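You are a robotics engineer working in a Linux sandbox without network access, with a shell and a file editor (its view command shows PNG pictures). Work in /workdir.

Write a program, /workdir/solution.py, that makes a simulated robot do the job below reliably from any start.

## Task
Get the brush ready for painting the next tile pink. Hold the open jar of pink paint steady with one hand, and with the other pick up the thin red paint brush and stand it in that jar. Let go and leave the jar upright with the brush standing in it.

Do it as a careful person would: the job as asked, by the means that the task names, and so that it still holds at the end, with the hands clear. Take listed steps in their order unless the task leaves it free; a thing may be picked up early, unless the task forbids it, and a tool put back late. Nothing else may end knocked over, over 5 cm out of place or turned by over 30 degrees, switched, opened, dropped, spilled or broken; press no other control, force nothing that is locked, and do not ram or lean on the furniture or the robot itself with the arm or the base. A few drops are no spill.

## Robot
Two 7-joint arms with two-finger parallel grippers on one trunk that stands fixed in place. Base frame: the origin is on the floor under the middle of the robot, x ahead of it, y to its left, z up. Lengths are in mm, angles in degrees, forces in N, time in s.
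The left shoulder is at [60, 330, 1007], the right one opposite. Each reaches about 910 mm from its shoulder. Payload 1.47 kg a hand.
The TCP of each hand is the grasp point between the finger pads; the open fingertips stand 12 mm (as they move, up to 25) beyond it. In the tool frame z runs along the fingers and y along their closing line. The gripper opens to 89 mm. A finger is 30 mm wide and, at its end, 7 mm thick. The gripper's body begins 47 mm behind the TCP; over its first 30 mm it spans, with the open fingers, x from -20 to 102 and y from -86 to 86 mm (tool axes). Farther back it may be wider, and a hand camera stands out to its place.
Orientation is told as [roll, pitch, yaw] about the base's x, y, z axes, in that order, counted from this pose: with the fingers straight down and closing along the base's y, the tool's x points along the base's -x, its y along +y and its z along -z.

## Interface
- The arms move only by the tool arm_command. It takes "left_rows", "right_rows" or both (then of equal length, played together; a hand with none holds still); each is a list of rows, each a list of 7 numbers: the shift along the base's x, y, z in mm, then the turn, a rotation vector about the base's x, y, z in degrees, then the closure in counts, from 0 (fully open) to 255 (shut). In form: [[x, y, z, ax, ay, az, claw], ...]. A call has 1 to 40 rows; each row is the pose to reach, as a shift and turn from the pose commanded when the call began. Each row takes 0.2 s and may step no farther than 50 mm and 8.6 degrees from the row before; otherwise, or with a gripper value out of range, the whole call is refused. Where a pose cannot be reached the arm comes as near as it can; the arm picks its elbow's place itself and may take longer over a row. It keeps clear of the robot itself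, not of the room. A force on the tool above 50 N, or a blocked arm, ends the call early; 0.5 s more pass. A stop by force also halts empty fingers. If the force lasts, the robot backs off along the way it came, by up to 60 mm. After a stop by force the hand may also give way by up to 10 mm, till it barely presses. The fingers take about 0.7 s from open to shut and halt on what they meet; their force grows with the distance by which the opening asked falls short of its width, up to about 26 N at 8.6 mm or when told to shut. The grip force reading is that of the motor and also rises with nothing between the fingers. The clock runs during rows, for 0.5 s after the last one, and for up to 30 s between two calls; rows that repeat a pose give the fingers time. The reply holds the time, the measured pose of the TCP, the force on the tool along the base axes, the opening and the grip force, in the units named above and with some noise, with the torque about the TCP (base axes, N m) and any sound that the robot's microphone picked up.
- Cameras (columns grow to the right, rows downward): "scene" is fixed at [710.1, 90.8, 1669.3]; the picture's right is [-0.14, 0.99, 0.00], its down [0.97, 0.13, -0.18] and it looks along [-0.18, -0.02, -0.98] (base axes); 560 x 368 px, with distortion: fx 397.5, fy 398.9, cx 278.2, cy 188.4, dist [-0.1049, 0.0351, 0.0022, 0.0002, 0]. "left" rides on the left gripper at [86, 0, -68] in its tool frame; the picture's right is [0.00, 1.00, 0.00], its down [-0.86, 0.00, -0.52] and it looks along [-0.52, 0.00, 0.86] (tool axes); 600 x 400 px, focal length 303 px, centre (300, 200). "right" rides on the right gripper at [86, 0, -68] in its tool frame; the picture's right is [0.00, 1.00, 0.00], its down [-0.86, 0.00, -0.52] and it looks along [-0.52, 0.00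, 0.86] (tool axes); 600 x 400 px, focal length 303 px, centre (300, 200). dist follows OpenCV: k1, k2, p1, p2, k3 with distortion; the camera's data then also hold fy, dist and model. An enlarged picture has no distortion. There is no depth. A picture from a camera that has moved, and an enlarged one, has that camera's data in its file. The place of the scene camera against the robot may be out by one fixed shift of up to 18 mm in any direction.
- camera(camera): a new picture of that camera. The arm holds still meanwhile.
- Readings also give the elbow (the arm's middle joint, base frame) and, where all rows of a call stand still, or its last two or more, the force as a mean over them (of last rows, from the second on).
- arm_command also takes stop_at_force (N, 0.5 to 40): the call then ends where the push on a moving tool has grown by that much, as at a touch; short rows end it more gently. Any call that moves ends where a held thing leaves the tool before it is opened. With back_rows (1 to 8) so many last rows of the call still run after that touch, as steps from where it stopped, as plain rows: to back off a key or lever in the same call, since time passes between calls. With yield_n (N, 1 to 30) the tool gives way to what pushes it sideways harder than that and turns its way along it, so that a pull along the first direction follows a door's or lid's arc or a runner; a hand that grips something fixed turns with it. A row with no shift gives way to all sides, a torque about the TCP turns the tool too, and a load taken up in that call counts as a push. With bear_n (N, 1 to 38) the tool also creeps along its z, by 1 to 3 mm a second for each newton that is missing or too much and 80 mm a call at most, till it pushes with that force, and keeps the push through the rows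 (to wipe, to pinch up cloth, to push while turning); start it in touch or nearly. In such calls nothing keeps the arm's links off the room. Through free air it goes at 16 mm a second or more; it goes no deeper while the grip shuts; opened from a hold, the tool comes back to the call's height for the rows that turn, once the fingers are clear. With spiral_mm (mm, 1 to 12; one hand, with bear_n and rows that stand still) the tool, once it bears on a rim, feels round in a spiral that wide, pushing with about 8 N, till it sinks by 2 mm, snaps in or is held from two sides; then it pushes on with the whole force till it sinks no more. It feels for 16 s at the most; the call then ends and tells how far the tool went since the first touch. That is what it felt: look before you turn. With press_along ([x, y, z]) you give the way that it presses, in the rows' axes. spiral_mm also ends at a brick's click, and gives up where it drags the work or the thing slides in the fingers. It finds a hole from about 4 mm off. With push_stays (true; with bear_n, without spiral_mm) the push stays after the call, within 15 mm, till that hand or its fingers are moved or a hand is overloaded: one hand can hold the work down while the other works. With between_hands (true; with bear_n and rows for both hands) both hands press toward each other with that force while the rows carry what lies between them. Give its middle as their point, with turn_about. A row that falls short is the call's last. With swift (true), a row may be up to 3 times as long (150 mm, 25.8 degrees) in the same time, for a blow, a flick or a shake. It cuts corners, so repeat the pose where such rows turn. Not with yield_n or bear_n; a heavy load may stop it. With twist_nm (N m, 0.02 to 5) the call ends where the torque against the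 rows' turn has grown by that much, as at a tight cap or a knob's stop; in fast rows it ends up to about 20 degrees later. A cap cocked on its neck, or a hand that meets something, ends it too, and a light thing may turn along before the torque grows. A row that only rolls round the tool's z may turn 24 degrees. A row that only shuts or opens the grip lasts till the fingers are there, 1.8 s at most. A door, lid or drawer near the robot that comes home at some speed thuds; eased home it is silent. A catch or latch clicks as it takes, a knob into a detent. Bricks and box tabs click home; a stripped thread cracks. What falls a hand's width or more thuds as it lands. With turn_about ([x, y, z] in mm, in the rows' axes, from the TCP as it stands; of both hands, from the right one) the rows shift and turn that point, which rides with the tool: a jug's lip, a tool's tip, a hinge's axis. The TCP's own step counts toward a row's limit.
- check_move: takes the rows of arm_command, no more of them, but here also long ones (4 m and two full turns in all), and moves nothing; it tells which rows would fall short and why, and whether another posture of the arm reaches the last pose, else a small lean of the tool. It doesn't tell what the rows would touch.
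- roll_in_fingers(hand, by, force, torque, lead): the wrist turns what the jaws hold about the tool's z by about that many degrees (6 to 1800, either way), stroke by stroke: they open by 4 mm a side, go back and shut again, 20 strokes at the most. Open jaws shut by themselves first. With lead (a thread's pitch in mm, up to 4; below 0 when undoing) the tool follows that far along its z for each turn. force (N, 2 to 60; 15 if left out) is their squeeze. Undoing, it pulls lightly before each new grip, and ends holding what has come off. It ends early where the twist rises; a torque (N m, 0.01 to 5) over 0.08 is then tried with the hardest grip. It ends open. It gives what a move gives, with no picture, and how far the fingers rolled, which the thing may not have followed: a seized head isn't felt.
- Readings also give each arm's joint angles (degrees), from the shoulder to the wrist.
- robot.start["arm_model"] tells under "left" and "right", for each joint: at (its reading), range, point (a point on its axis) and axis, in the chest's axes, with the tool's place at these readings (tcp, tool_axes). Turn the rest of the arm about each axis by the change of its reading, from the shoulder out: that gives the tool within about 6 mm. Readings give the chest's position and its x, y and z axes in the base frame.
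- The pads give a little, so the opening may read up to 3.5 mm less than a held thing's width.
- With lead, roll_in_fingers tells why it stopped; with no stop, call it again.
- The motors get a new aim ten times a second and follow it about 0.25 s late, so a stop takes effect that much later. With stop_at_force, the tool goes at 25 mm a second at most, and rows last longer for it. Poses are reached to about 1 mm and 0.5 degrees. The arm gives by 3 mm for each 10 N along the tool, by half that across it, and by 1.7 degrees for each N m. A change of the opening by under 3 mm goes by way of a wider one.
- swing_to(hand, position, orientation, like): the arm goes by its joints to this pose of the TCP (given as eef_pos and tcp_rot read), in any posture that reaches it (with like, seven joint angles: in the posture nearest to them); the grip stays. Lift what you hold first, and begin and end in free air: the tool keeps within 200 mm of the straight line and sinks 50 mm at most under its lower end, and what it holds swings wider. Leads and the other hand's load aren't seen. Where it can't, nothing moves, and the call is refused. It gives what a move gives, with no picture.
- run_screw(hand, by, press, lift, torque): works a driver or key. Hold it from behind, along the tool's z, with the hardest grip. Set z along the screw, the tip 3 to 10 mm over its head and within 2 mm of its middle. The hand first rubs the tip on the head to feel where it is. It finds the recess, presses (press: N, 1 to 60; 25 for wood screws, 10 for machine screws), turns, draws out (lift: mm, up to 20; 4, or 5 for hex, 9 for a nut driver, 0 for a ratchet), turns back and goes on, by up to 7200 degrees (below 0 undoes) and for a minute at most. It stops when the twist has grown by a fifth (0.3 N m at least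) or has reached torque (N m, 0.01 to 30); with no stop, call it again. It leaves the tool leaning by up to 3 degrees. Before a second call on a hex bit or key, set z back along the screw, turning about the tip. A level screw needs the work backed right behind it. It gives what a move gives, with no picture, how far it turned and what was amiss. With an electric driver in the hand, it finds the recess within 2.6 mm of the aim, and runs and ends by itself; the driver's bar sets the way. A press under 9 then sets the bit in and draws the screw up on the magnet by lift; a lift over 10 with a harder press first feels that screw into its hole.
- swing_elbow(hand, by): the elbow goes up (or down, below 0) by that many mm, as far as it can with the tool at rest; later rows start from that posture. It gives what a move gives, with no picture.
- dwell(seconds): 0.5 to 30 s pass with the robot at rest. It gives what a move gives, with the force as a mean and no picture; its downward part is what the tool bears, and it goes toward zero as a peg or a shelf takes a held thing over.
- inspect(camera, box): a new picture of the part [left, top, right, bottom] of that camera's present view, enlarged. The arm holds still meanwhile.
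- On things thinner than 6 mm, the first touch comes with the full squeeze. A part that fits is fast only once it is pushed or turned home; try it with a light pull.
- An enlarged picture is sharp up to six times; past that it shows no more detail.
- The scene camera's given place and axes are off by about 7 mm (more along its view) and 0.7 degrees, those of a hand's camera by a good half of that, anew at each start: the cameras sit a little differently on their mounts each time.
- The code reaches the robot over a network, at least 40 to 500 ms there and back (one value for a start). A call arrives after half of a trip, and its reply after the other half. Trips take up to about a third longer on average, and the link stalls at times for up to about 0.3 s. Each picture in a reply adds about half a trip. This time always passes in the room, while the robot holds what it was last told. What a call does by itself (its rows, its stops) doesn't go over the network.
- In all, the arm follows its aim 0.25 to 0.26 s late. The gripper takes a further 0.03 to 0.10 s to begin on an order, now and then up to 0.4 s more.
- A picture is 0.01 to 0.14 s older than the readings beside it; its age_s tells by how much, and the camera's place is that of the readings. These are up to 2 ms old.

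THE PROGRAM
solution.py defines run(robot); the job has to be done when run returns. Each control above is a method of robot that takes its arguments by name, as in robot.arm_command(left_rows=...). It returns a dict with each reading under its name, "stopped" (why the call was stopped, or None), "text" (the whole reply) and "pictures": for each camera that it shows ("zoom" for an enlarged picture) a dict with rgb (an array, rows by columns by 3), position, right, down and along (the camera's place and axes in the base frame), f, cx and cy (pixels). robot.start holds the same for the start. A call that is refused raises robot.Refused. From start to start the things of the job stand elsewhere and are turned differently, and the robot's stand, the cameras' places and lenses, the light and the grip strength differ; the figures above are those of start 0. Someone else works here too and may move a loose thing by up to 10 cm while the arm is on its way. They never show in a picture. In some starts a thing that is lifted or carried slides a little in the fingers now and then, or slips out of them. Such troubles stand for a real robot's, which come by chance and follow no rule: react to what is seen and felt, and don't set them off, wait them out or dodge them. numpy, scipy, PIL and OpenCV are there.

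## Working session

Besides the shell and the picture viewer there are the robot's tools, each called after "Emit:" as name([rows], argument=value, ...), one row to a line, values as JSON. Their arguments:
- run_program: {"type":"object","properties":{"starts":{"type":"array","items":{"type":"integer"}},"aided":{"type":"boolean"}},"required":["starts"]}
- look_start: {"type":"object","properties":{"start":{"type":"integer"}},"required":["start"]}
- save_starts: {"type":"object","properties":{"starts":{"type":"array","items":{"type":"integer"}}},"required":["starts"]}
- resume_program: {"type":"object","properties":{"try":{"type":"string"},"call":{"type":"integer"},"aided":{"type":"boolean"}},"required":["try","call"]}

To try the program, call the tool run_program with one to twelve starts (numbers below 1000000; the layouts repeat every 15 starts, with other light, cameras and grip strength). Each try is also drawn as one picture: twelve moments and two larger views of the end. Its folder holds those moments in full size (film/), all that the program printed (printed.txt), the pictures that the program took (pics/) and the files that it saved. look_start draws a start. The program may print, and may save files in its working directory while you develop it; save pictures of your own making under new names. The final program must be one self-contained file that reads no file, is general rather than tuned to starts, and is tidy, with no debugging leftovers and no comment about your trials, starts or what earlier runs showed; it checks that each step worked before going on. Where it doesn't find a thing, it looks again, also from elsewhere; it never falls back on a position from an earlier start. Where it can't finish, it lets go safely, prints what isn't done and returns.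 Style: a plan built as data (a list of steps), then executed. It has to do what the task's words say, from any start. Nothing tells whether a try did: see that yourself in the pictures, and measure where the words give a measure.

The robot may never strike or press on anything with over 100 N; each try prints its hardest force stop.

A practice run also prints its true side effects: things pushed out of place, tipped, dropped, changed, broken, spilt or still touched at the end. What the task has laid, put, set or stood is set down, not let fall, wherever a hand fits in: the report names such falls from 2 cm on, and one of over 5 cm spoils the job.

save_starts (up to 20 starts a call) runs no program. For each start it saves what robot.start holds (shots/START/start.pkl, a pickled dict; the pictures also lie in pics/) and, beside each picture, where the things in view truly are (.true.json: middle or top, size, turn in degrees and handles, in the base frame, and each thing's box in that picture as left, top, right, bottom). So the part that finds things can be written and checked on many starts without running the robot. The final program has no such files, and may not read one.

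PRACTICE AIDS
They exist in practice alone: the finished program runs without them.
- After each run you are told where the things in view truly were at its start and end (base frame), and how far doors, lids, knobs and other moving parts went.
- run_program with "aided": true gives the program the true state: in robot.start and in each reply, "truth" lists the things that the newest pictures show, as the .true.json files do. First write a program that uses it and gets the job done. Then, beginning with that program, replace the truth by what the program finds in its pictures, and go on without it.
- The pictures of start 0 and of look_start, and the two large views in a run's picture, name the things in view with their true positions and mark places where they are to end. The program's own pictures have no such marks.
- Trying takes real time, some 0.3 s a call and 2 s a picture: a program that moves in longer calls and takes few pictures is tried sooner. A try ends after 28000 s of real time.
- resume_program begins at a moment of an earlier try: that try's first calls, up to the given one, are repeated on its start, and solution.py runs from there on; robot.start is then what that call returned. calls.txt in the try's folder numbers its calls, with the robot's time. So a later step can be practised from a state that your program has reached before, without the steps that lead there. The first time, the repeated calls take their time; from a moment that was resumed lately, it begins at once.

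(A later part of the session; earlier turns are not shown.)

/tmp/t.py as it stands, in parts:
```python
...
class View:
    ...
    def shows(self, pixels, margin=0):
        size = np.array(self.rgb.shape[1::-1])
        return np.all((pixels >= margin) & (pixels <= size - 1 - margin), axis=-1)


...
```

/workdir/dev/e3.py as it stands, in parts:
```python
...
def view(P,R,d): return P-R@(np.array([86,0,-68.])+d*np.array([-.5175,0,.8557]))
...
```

View /workdir/v/a.png

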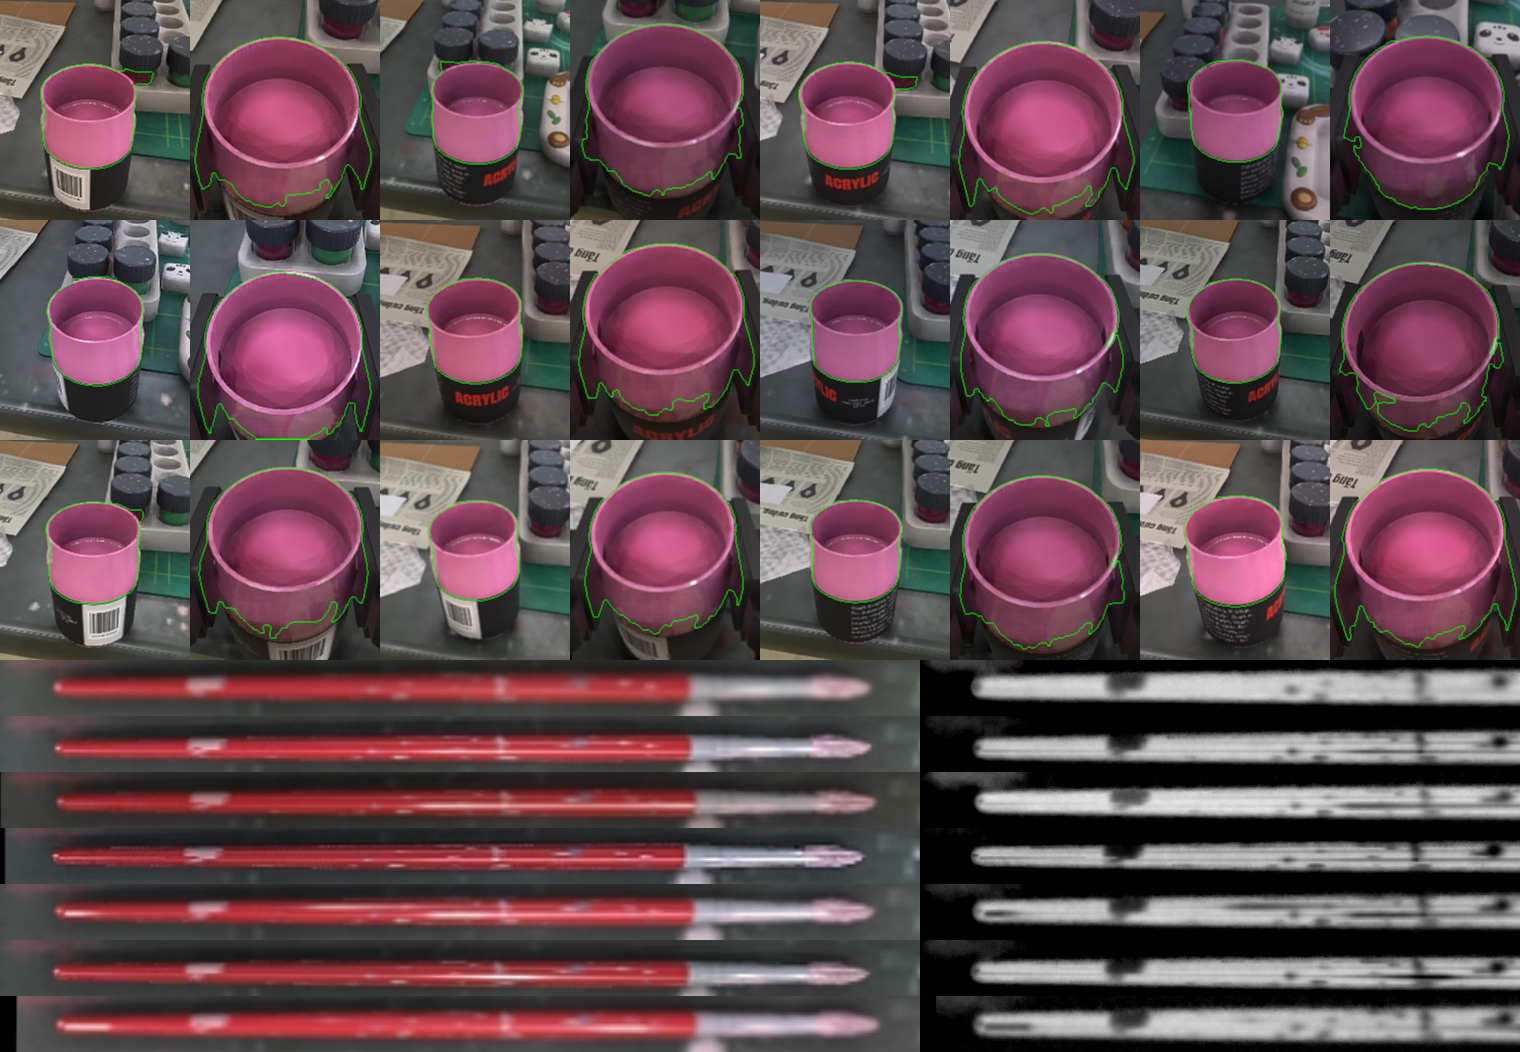

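```bash
cd /workdir; grep -h -o "stop stopped.*" runs/004_start6/printed.txt | cut -c1-300; mkdir -p src; cat > src/1_head.py <<'EOF'
"""Hold the jar of pink paint steady and stand the thin red brush in it, bristles down.

Lengths are in mm and angles in degrees, in the robot's base frame unless said otherwise.
"""

import itertools
from typing import Callable, NamedTuple

import cv2
import numpy as np
from scipy import ndimage
from scipy.optimize import least_squares
from scipy.spatial.transform import Rotation

UP = np.array([0.0, 0.0, 1.0])

# The gripper, in its tool frame.
TOOL_AT_REST = np.diag([-1.0, 1.0, -1.0])
CAMERA_SEAT = np.array([86.0, 0.0, -68.0])
CAMERA_LOOK = np.array([-0.517, 0.0, 0.856])
FULLY_OPEN = 89.0
FINGER_REACH = 25.0
FINGER_HALF_WIDTH = 15.0

# The jar. Its pink neck is given as rings: depth under the mouth and radius.
JAR_HEIGHT = 69.0
JAR_DEPTH = 66.0
JAR_WIDTH = 47.5
JAR_NECK = ((0.0, 22.7), (10.0, 23.4), (30.0, 24.4))
JAR_GRIP_DEPTH = 18.0
JAR_GRIP_TILT = 80.0
JAR_SQUEEZE = 6.0

# The brush, measured from where its red handle meets the ferrule.
HANDLE_LENGTH = 158.5
HEAD_LENGTH = 44.5
HANDLE_RADIUS = 3.2
BRUSH_GRIP_PLACE = 102.0
BRUSH_GRIP_TILT = 45.0
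BRUSH_OPENING = 12.5

# The brush in the jar: its lean, and how far its tip stands beyond the jar's axis.
LEAN = 24.0
TIP_OFFSET = 15.5
RIM_CLEARANCE = 22.0

MOST_SETBACKS = 10


class Setback(Exception):
    """A step did not work; the plan takes the job up again at an earlier step."""


class Slipped(Setback):
    """The brush has left the fingers."""


# ---------------------------------------------------------------- geometry

def unit(vector):
    return vector / np.linalg.norm(vector, axis=-1, keepdims=True)


def level(vector):
    return vector * (1 - UP)


def distance(a, b):
    return float(np.linalg.norm(a - b))


def turn(rotation_vector):
    return Rotation.from_rotvec(rotation_vector, degrees=True).as_matrix()


def turn_between(start_axes, end_axes):
    return Rotation.from_matrix(end_axes @ start_axes.T).as_rotvec(degrees=True)


def frame(z, x_hint):
    """Axes with the given z and with x as near to the hint as can be."""
    x = unit(x_hint - z * (x_hint @ z))
    return np.column_stack([x, np.cross(z, x), z])


def pointing(way, tilt):
    """Tool axes with the fingers tilted from downward toward a way, the camera on that side."""
    down = unit(way * way[2] - UP)
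    sin, cos = np.sin(np.radians(tilt)), np.cos(np.radians(tilt))
    return frame(down * cos + way * sin, way * cos - down * sin)


class Brush(NamedTuple):
    """Where the handle meets the ferrule, and the direction toward the bristles."""
    ferrule: np.ndarray
    axis: np.ndarray

    def at(self, along):
        return self.ferrule + along * self.axis

    @property
    def tip(self):
        return self.at(HEAD_LENGTH)

    @property
    def middle(self):
        return self.at((HEAD_LENGTH - HANDLE_LENGTH) / 2)

    def other_end_first(self):
        return Brush(self.at(-HANDLE_LENGTH), -self.axis)


class Pose(NamedTuple):
    """The place of a TCP and its tool axes, as columns."""
    position: np.ndarray
    axes: np.ndarray

    def shifted(self, by):
        return Pose(self.position + by, self.axes)

    def backed(self, by):
        return self.shifted(-by * self.axes[:, 2])

    def toward(self, other, share):
        return Pose(self.position + share * (other.position - self.position),
                    turn(share * turn_between(self.axes, other.axes)) @ self.axes)

    def to_tool(self, brush):
        return Brush((brush.ferrule - self.position) @ self.axes, brush.axis @ self.axes)

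    def to_base(self, brush):
        return Brush(self.position + self.axes @ brush.ferrule, self.axes @ brush.axis)


def placing(tool_point, place, axes):
    """The pose with these axes that brings a point of the tool frame to a place."""
    return Pose(place - axes @ tool_point, axes)


def viewpoint(target, axes, away):
    return placing(CAMERA_SEAT + away * CAMERA_LOOK, target, axes)


EOF
cat > src/2_vision.py <<'EOF'
# ---------------------------------------------------------------- cameras

class View:
    """An undistorted picture with its camera; mount corrects the camera's shift and turn."""

    def __init__(self, picture, mount=(0.0,) * 6):
        axes = np.column_stack([picture[key] for key in ("right", "down", "along")])
        self.position = picture["position"] + axes @ mount[:3]
        self.axes = axes @ turn(mount[3:])
        self.focal = np.array([picture["f"], picture.get("fy", picture["f"])])
        self.centre = np.array([picture["cx"], picture["cy"]]) - 0.5
        self.rgb = np.ascontiguousarray(picture["rgb"], dtype=np.uint8)
        self.size = np.array(self.rgb.shape[1::-1])
        if np.any(picture.get("dist")):
            lens = np.eye(3)
            lens[:2, :2], lens[:2, 2] = np.diag(self.focal), self.centre
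            self.rgb = cv2.undistort(self.rgb, lens, np.asarray(picture["dist"], float))

    def pixels(self, points):
        local = (points - self.position) @ self.axes
        return self.centre + self.focal * local[..., :2] / np.maximum(local[..., 2:], 1.0)

    def rays(self, pixels):
        flat = (pixels - self.centre) / self.focal
        return unit(np.concatenate([flat, np.ones_like(flat[..., :1])], -1) @ self.axes.T)

    def at_height(self, pixels, height):
        rays = self.rays(pixels)
        return self.position + rays * (height - self.position[2]) / rays[..., 2:]

    def colours(self, grid):
        """The colours seen at a grid of points; black outside the picture."""
        pixels = self.pixels(grid).astype(np.float32)
        return cv2.remap(self.rgb, pixels, None, cv2.INTER_LINEAR).astype(np.float32)


def matched_pixels(pictures):
    """For each pair of pictures, the pixels of the features that both show."""
    sift, found, pairs = cv2.SIFT_create(2000, contrastThreshold=0.02), [], []
    for picture in pictures:
        grey = cv2.cvtColor(View(picture).rgb, cv2.COLOR_RGB2GRAY)
        points, marks = sift.detectAndCompute(grey, None)
        found.append((np.array([point.pt for point in points]), marks))
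    for i, j in itertools.combinations(range(len(pictures)), 2):
        if min(len(found[i][0]), len(found[j][0])) < 10:
            continue
        good = [best for best, second in cv2.BFMatcher().knnMatch(found[i][1], found[j][1], k=2)
                if best.distance < 0.75 * second.distance]
        here = found[i][0][[match.queryIdx for match in good]]
        there = found[j][0][[match.trainIdx for match in good]]
        off_fingers = np.linalg.norm(here - there, axis=1) > 3
        pairs.append((i, j, here[off_fingers], there[off_fingers]))
    return pairs


def fit_mount(pictures):
    """The shift and turn of a hand camera on its seat that make its rays to features meet."""
    pairs = matched_pixels(pictures)

    def misses(mount):
        views, out = [View(picture, mount) for picture in pictures], [np.zeros(0)]
        for i, j, here, there in pairs:
            a, b = views[i].rays(here), views[j].rays(there)
            base = views[j].position - views[i].position
            scale = np.linalg.norm(np.hstack([np.cross(a, base), np.cross(b, base)]), axis=1)
            out.append(views[i].focal[0] * (np.cross(a, b) @ base) / (scale + 1e-6))
        return np.concatenate(out)

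    mount, usual = np.zeros(6), np.array([3, 3, 3, 0.3, 0.3, 0.3])
    for limit in (12.0, 3.0, 1.0):
        kept = np.abs(misses(mount)) < limit
        mount = least_squares(lambda x: np.r_[misses(x)[kept], 0.3 * x / usual], mount,
                              loss="soft_l1", f_scale=0.3, x_scale=usual).x
    return mount


def table_spots(pictures, mount, height):
    """The places of those features in the pictures that lie about at the table's height."""
    views, spots = [View(picture, mount) for picture in pictures], [np.zeros((0, 3))]
    for i, j, here, there in matched_pixels(pictures):
        a, b = views[i].at_height(here, height), views[j].at_height(there, height)
        spots.append(a[np.linalg.norm(a - b, axis=1) < 10])
    return np.vstack(spots)


# ---------------------------------------------------------------- seeing the jar

def pink_outlines(view):
    """Outlines of the largest patches of the paint's pink."""
    smooth = cv2.GaussianBlur(view.rgb.astype(np.float32) / 255, (0, 0), 0.7)
    hue, saturation, value = cv2.split(cv2.cvtColor(smooth, cv2.COLOR_RGB2HSV))
    chroma = saturation * value
    labels, _ = ndimage.label((hue > 303) & (hue < 349) & (saturation > 0.27) & (chroma > 0.07))
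    areas = np.bincount(labels.ravel())[1:]
    for index in np.argsort(-areas)[:4]:
        patch = labels == index + 1
        patch &= chroma > 0.52 * np.median(chroma[patch])
        patch = ndimage.binary_opening(ndimage.binary_fill_holes(patch)).astype(np.uint8)
        if patch.sum() > 80:
            outlines = cv2.findContours(patch, cv2.RETR_EXTERNAL, cv2.CHAIN_APPROX_NONE)[0]
            yield max(outlines, key=cv2.contourArea)[:, 0].astype(float)


def neck_misses(mouth, view, outline):
    """How far, in mm, each outline pixel lies outside the neck of an upright jar."""
    angles = np.linspace(0, 2 * np.pi, 72, endpoint=False)
    ring = np.column_stack([np.cos(angles), np.sin(angles), 0 * angles])
    neck = np.vstack([mouth + radius * ring - depth * UP for depth, radius in JAR_NECK])
    extent = (view.pixels(neck) @ ring[:, :2].T).max(axis=0)
    outside = (outline @ ring[:, :2].T - extent).max(axis=1) + 0.5
    return outside * ((mouth - view.position) @ view.axes[:, 2]) / view.focal[0]


def fit_jar(sightings, guess):
    return least_squares(lambda x: np.concatenate([neck_misses(x, *seen) for seen in sightings]),
                         guess, loss="cauchy", f_scale=0.7).x


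def jars_in(view):
    """The middle of the mouth and the outline of each pink patch that has the jar's shape."""
    for outline in pink_outlines(view):
        rays = view.rays(outline)
        ray = unit(rays.mean(axis=0))
        away = 0.55 * JAR_WIDTH / np.median(np.linalg.norm(rays - ray, axis=1))
        mouth = fit_jar([(view, outline)], view.position + away * ray + 15 * UP)
        close = np.abs(neck_misses(mouth, view, outline)) < 1.0 + 0.6 * away / view.focal[0]
        if close.mean() > 0.65:
            yield mouth, outline


def measure_jar(views, guess, within):
    """The jar's mouth as the last view shows it, refined by the views that agree, or None."""
    seen = [(mouth, view, outline) for view in views for mouth, outline in jars_in(view)]
    latest = [mouth for mouth, view, _ in seen
              if view is views[-1] and distance(mouth, guess) < within]
    if not latest:
        return None
    return fit_jar([(view, outline) for _, view, outline in seen
                    if np.median(np.abs(neck_misses(latest[0], view, outline))) < 3], latest[0])


# ---------------------------------------------------------------- seeing the brush

def redness(colours):
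    red, green, blue = np.moveaxis(colours, -1, 0)
    return np.clip((red - np.maximum(green, blue) - 1.3 * np.abs(green - blue)) / (red + 15), 0, 1)


def thin_red(red, cell):
    """From 0 to 1: how much each cell looks like a thin red line that runs down the columns."""
    core = ndimage.uniform_filter1d(red, max(1, round(2.25 / cell)), axis=1)
    flank = round(6.2 / cell)
    beside = np.maximum(np.roll(core, flank, axis=1), np.roll(core, -flank, axis=1))
    return np.clip((core - beside) / 0.3, 0, 1)


def spot_brush(view, centre, radius):
    """The likeliest brush lying level with a point and near it, either end first, or None."""
    cell = 1.5
    count = int(radius / cell)
    x, y = np.meshgrid(*[np.arange(-count, count + 1) * cell] * 2)
    red = redness(view.colours(centre + np.dstack([x, y, 0 * x])))
    best, brush = 0.4, None
    for angle in range(0, 180, 2):
        spin = cv2.getRotationMatrix2D((count, count), angle, 1)
        lines = thin_red(cv2.warpAffine(red, spin, red.shape), cell)
        _, score, _, place = cv2.minMaxLoc(cv2.blur(lines, (1, int(HANDLE_LENGTH / cell))))
        if score > best:
            middle = centre + np.r_[(np.array(place) - count) @ spin[:, :2] * cell, 0]
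            axis = np.r_[spin[1, :2], 0]
            best, brush = score, Brush(middle + axis * HANDLE_LENGTH / 2, axis)
    return brush


class Trace(NamedTuple):
    """The stretch of red handle that one view shows."""
    eye: np.ndarray
    rays: np.ndarray        # to its two ends, the one toward the bristles last
    length: float
    widening: float         # toward the bristles
    shows_ferrule: bool


def trace_handle(view, guess, spread):
    """The handle as a view shows it within so many mm beside a guess, or None."""
    along, cell = np.arange(-HANDLE_LENGTH - 40, 45, 0.5), 0.25
    side = unit(np.cross(guess.axis, guess.ferrule - view.position))

    def strip(offsets, half_width):
        across = np.arange(-half_width, half_width + cell / 2, cell)
        grid = guess.at(along[:, None, None]) + (offsets[:, None] + across)[..., None] * side
        return across, view.colours(grid)

    across, colours = strip(0 * along, spread + 8)
    lines = thin_red(redness(colours), cell)
    rows, columns = np.nonzero((lines > 0.5) & (np.abs(across) <= spread))
    slopes, bins = np.arange(-0.25, 0.25, 0.005), np.arange(-80, 80, 0.5)
    votes = np.array([np.histogram(across[columns] - slope * along[rows], bins)[0]
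                      for slope in slopes], float)
    votes = ndimage.gaussian_filter1d(votes, 4, axis=1)
    slope, offset = np.unravel_index(votes.argmax(), votes.shape)
    offsets = bins[offset] + 0.25 + slopes[slope] * along

    across, colours = strip(offsets, 8)
    core = np.abs(across) <= 1.5
    on_handle = thin_red(redness(colours), cell)[:, core].mean(axis=1) > 0.55
    runs, _ = ndimage.label(ndimage.binary_closing(on_handle, np.ones(41)))
    rows = np.flatnonzero(on_handle & (runs == np.bincount(runs, on_handle & (runs > 0)).argmax()))
    if len(rows) < 16:
        return None

    chroma = (colours[..., 0] - colours[..., 1:].max(axis=-1)) * (np.abs(across) < 5.5)
    filled = chroma[rows] >= 0.5 * chroma[rows].max(axis=1, keepdims=True)
    low, high = across[filled.argmax(axis=1)], across[::-1][filled[:, ::-1].argmax(axis=1)]
    middles = offsets[rows] + (low + high) / 2
    line = least_squares(lambda x: np.polyval(x, along[rows]) - middles,
                         np.polyfit(along[rows], middles, 1), loss="cauchy", f_scale=0.3).x

    profile = chroma[:, core].mean(axis=1)
    ends = rows[profile[rows] >= 0.5 * np.median(profile[rows[-30:]])][[0, -1]]
    points = guess.at(along[ends, None]) + np.polyval(line, along[ends, None]) * side
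    beyond = colours[min(ends[1] + 6, len(along) - 1):ends[1] + 20, core].reshape(-1, 3)
    beyond = np.median(beyond, axis=0)
    handle_red = np.median(colours[rows[-30:]][:, core, 0])
    pale = beyond.min() > 0.7 * beyond.max() and beyond.max() > 0.4 * handle_red
    tail, _, head = np.array_split(high - low, 3)
    return Trace(view.position, unit(points - view.position), float(np.ptp(along[ends])),
                 float(np.median(head) - np.median(tail)), bool(pale))


def traces_of(views, guess, spread):
    traces = [trace_handle(view, guess, spread) for view in views]
    return [trace for trace in traces if trace]


def fit_brush(traces, guess, doubt):
    """The brush that fits the traces best, and its worst miss.

    doubt gives, for a brush, the weighted misses against what else is known of it.
    """
    sideways = np.linalg.svd(guess.axis[None])[2][1:]

    def brush_of(x):
        return Brush(guess.ferrule + x[:3], unit(guess.axis + x[3:] @ sideways / 100))

    def misses(brush):
        out = []
        for trace in traces:
            normals = unit(np.cross(trace.rays, brush.axis))
            out.extend(normals @ (brush.ferrule - trace.eye))
            if trace.shows_ferrule:
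                out.append(0.5 * np.cross(normals[1], trace.rays[1]) @ (brush.ferrule - trace.eye))
        return np.array(out)

    best = least_squares(lambda x: np.r_[misses(brush_of(x)) / 0.3, doubt(brush_of(x)), x / 50],
                         np.zeros(5)).x
    return brush_of(best), np.abs(misses(brush_of(best))).max()


def measure_lying_brush(views, guess):
    """The lying brush from several views, with the bristle end told from the tail, or None."""
    def headness(brush):
        return sum(np.clip(trace.widening, -2, 2) + trace.shows_ferrule
                   for trace in traces_of(views, brush, 20))

    guess = max((guess, guess.other_end_first()), key=headness)
    traces = [trace for trace in traces_of(views, guess, 20) if trace.length > 50]
    if len(traces) < 2:
        return None
    brush, miss = fit_brush(traces, guess, lambda brush: [brush.axis[2] / 0.2])
    return brush if miss < 2.5 and abs(brush.middle[2] - guess.middle[2]) < 45 else None


EOF
cat src/1_head.py src/2_vision.py > /tmp/lib.py; cat > dev/util.py <<'EOF'
import pickle,glob,time,json,sys,numpy as np
np.set_printoptions(precision=1,suppress=True,linewidth=220)
def thing(rep,name):
    for x in rep['truth']:
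        if x['name']==name: return x
def load(d,k):
    r=pickle.load(open(glob.glob(f'{d}/k{k:02d}_*.pkl')[0],'rb')); return list(r['pictures'].values())[0],r
def shot(s):
    d=pickle.load(open(f'shots/{s}/start.pkl','rb'))
    d['truth']=[t for c in ('scene','left','right') for t in json.load(open(f'shots/{s}/pics/000_{c}.true.json'))['things']]
    return d
EOF
cat > dev/t1.py <<'EOF'
import sys; sys.path[:0]=['/tmp','dev']
from lib import *; from util import *
hdg=lambda b:round(float(np.degrees(np.arctan2(b.axis[1],b.axis[0]))),1)
for s in range(0,20):
    d=shot(s); J=np.array(thing(d,'paint jar')['centre'])+34.5*UP; B=np.array(thing(d,'fine paint brush')['centre'])-22*np.array([.682,.731,0])
    out=[]; t=time.time()
    for c in ('scene','left','right'):
        v=View(d['pictures'][c]); b=spot_brush(v,np.array([550,0,723.]),500)
        out.append(c[0]+' J'+''.join(str(np.round(m-J).astype(int)) for m,_ in jars_in(v))+' B'+(str(np.round(b.at(-79)-B)[:2].astype(int)) if b else '-'))
    print(s,' | '.join(out),round(time.time()-t,1))
for d in sorted(glob.glob('runs/004*')):
    P=[load(d,k)[0] for k in (1,2,3,4,5)]; m=fit_mount(P); J=np.array(thing(load(d,5)[1],'paint jar')['centre'])+34.5*UP
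    vs=[View(p,m) for p in P]
    e=[measure_jar(v,J,50) for v in (vs,vs[-1:],[View(load(d,6)[0],m)],[View(load(d,7)[0],m)])]
    P=[load(d,k)[0] for k in (8,9,10,11,12)]; m=fit_mount(P); B=np.array(thing(load(d,11)[1],'fine paint brush')['centre'])
    vs=[View(p,m) for p in P]; g=spot_brush(vs[2],B+[20,10,5],220); b=measure_lying_brush(vs,g)
    print(d[9:],*[None if x is None else x-J for x in e],'B',b.middle-B,hdg(b),round(b.axis[2],3),[(int(t.length),t.widening,int(t.shows_ferrule)) for t in traces_of(vs[:3],b,20)])
EOF
python3 dev/t1.py
```

```text
stop stopped in row 12 (right hand): the force on the tool changed by as much as was asked; the commanded pose now lies on the row's line, as far along as the tool got []
stop stopped in row 16 (right hand): the held thing left the tool; the commanded pose is now the measured one []
0 s J[-7 -3 -3] B[-13  -8] | l J[0 7 7] B[4 0] | r J[-436 -270  374] B[-4 -5] 1.7
1 s J[-12  -2   9][-356    3  899] B[-9 -4] | l J[-16  -7  14][  343 -1066  -804] B[-215  603] | r J B[ 4 -2] 1.6
2 s J[-4  1 33][-290 -455 -571] B[-1  2] | l J[-11   4   0][-475   27  362] B[-6 -1] | r J[-402 -312  335][-393 -294  340] B[-2  1] 1.5
3 s J[  3 -17   2][-307 -545 -456] B[ -1 -20] | l J[-1 -2 -3][  190 -1113  -752] B[-6  0] | r J B[-1 -1] 1.7
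4 s J[-2 -9 17][-50  35 866] B[ -4 -14] | l J[-4 -3  5][  253 -1178  -821] B[ 1 -7] | r J B[2 5] 1.4
5 s J[ -24 -111  853][-307 -420 -481] B[-19  12] | l J[-6 -5  1] B[23 28] | r J B[-4  2] 1.6
6 s J[-4 -6 38] B[374 424] | l J[ 4 -1 -5] B[10 14] | r J[-592 -337  369] B[0 1] 2.0
7 s J[  4   6 -14][-321 -515 -558] B[2 2] | l J[ 4 -2 -5][  422 -1282  -839] B[-2 -5] | r J B[ 2 -2] 2.0
8 s J[ 9 12 24][-316 -443 -364] B[ 3 12] | l J[-13  -1   5][-463   38  329] B[-1  2] | r J[  710 -1212  -410] B[-1  2] 2.1
9 s J[-7 23 26] B[ 0 17] | l J[1 2 1][  289 -1221  -862] B[-2  5] | r J[  802 -1302  -516] B[-5 -2] 2.0
10 s J[ -9  -7 -21] B[ -9 -10] | l J[-7  4  5][  344 -1005  -780] B[-3  3] | r J[-448 -318  282] B[-2  4] 2.0
11 s J[ -4 -10  24] B[ -6 -18] | l J[-5  7 10][-479    6  360] B[ 8 -2] | r J[-15  -6  15] B[1 1] 1.7
12 s J[-21   8  20] B[-26   7] | l J[-14   7   9][-381  100  329] B[ 5 10] | r J B[ 2 -1] 2.1
13 s J[-16   7   0] B[-16   3] | l J[-2  2  7][  319 -1164  -850][  229 -1111  -765] B[ 3 -3] | r J[-15   1   4][-434 -221  387] B[-10   1] 2.0
14 s J[  5   3 -29] B[ 0 -4] | l J[-15   5  -2] B[-3  9] | r J[-316 -279  369] B[-3  2] 2.1
15 s J[ 5  8 24][-202 -434 -370] B[6 4] | l J[-5 -3  6] B[23 18] | r J[ 5 -1  7][-458 -338  307] B[6 1] 1.6
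16 s J[-356 -198  943] B[1 8] | l J[-3  0 -1][-467   71  321] B[13 19] | r J[  870 -1456  -607] B[ 3 -4] 1.6
17 s J[10  2 14][-304 -514 -378] B[ 2 -8] | l J[3 1 2][  233 -1101  -775] B[ 6 -3] | r J[ 26  11 -18][-443 -347  372] B[ 2 -4] 1.6
18 s J[-1 -1  6] B[-1  2] | l J[-8  5  5] B[-5  0] | r J B[1 0] 2.0
19 s J[ 4 10 23] B[7 6] | l J[-4  8 10][  310 -1254  -866] B[ 2 -2] | r J[-510 -299  391][ 121 -499 -599] B[-3 -5] 1.9
start0 [0.3 0.9 0.9] [0.1 1.  1.1] [0.9 0.3 0.5] [ 2.6  0.5 -0.5] B [-0.4 -0.5  2.4] 47.0 0.003 [(156, 1.0, 1), (156, 1.5, 1), (157, 1.5, 1)]
start10 [-0.7  1.3  1.1] [-0.2  1.1  0.7] [ 0.3  1.  -0.3] [ 3.3  3.  -1. ] B [-1.1  0.3  2.1] 47.0 0.005 [(155, 1.0, 1), (156, 1.5, 1), (157, 1.5, 1)]
start11 [-0.7  1.6  0.8] [-1.3  2.   1.3] [ 0.1  0.8 -0.2] [ 2.1  0.3 -1.9] B [-0.1  0.7  2.4] 47.0 0.005 [(157, 1.25, 1), (156, 1.5, 1), (157, 1.5, 1)]
start12 [-0.4  0.   0.5] [-0.2 -0.   0.2] [ 1.5 -1.1 -1.3] [ 4.5 -2.6 -4.2] B [-1.6 -1.1  1.6] 47.0 0.005 [(155, 1.25, 1), (155, 1.5, 1), (156, 1.75, 1)]
start13 [-0.4  1.9  0. ] [-0.   1.6 -0.3] [ 1.2  1.3 -1.2] [ 2.4  0.6 -2.9] B [-0.3 -0.5  3. ] 47.0 0.003 [(155, 1.25, 1), (156, 1.75, 1), (157, 1.75, 1)]
start2 [-0.4  0.4  0.1] [-0.6  0.4  0.1] [ 1.2 -0.5 -1.2] [ 3.  -0.5 -1.7] B [-1.9 -0.1  2.1] 47.2 0.007 [(156, 1.25, 1), (155, 1.75, 1), (156, 1.75, 1)]
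start3 [ 0.5  1.4 -0.3] [ 1.5  0.5 -1.2] [ 1.6  0.6 -1. ] [ 3.1 -0.1 -2.4] B [0.2 0.6 2.3] 47.0 0.007 [(157, 1.25, 1), (158, 1.5, 1), (158, 1.75, 1)]
start4 [ 0.4  1.5 -0.2] [ 0.5  1.4 -0.3] [ 1.7  0.6 -1.7] None B [-0.9 -0.2  1.3] 47.1 0.007 [(156, 1.25, 1), (156, 1.75, 1), (157, 1.75, 1)]
start5 [-0.2  0.2  0.8] [ 0.3 -0.2  0.3] [ 0.8 -0.5 -0.3] [ 3.1 -2.2 -2.5] B [-0.5 -0.5  1.9] 47.1 0.006 [(156, 1.0, 1), (158, 1.5, 1), (158, 1.75, 1)]
start6 [-0.3  0.7 -0.2] [-0.1  0.7 -0.4] [ 1.2 -0.  -1.5] [ 2.7 -0.3 -2. ] B [-0.9 -1.3  2.7] 47.0 0.002 [(155, 1.0, 1), (156, 1.5, 1), (157, 1.75, 1)]
start7 [-0.2 -1.4  0.2] [ 0.8 -2.1 -0.8] [ 1.4 -2.1 -0.9] [ 2.3 -2.8 -1.9] B [-1.5 -0.8  2.8] 46.9 0.005 [(155, 1.0, 1), (155, 1.75, 1), (156, 1.75, 1)]
start8 [-0.8  1.8  0.5] [-0.6  1.6  0.2] [ 0.8  0.7 -1.3] [ 3.8  2.5 -1.4] B [-0.9  0.2  2.6] 47.0 0.007 [(156, 1.25, 1), (156, 1.75, 1), (157, 1.75, 1)]
```

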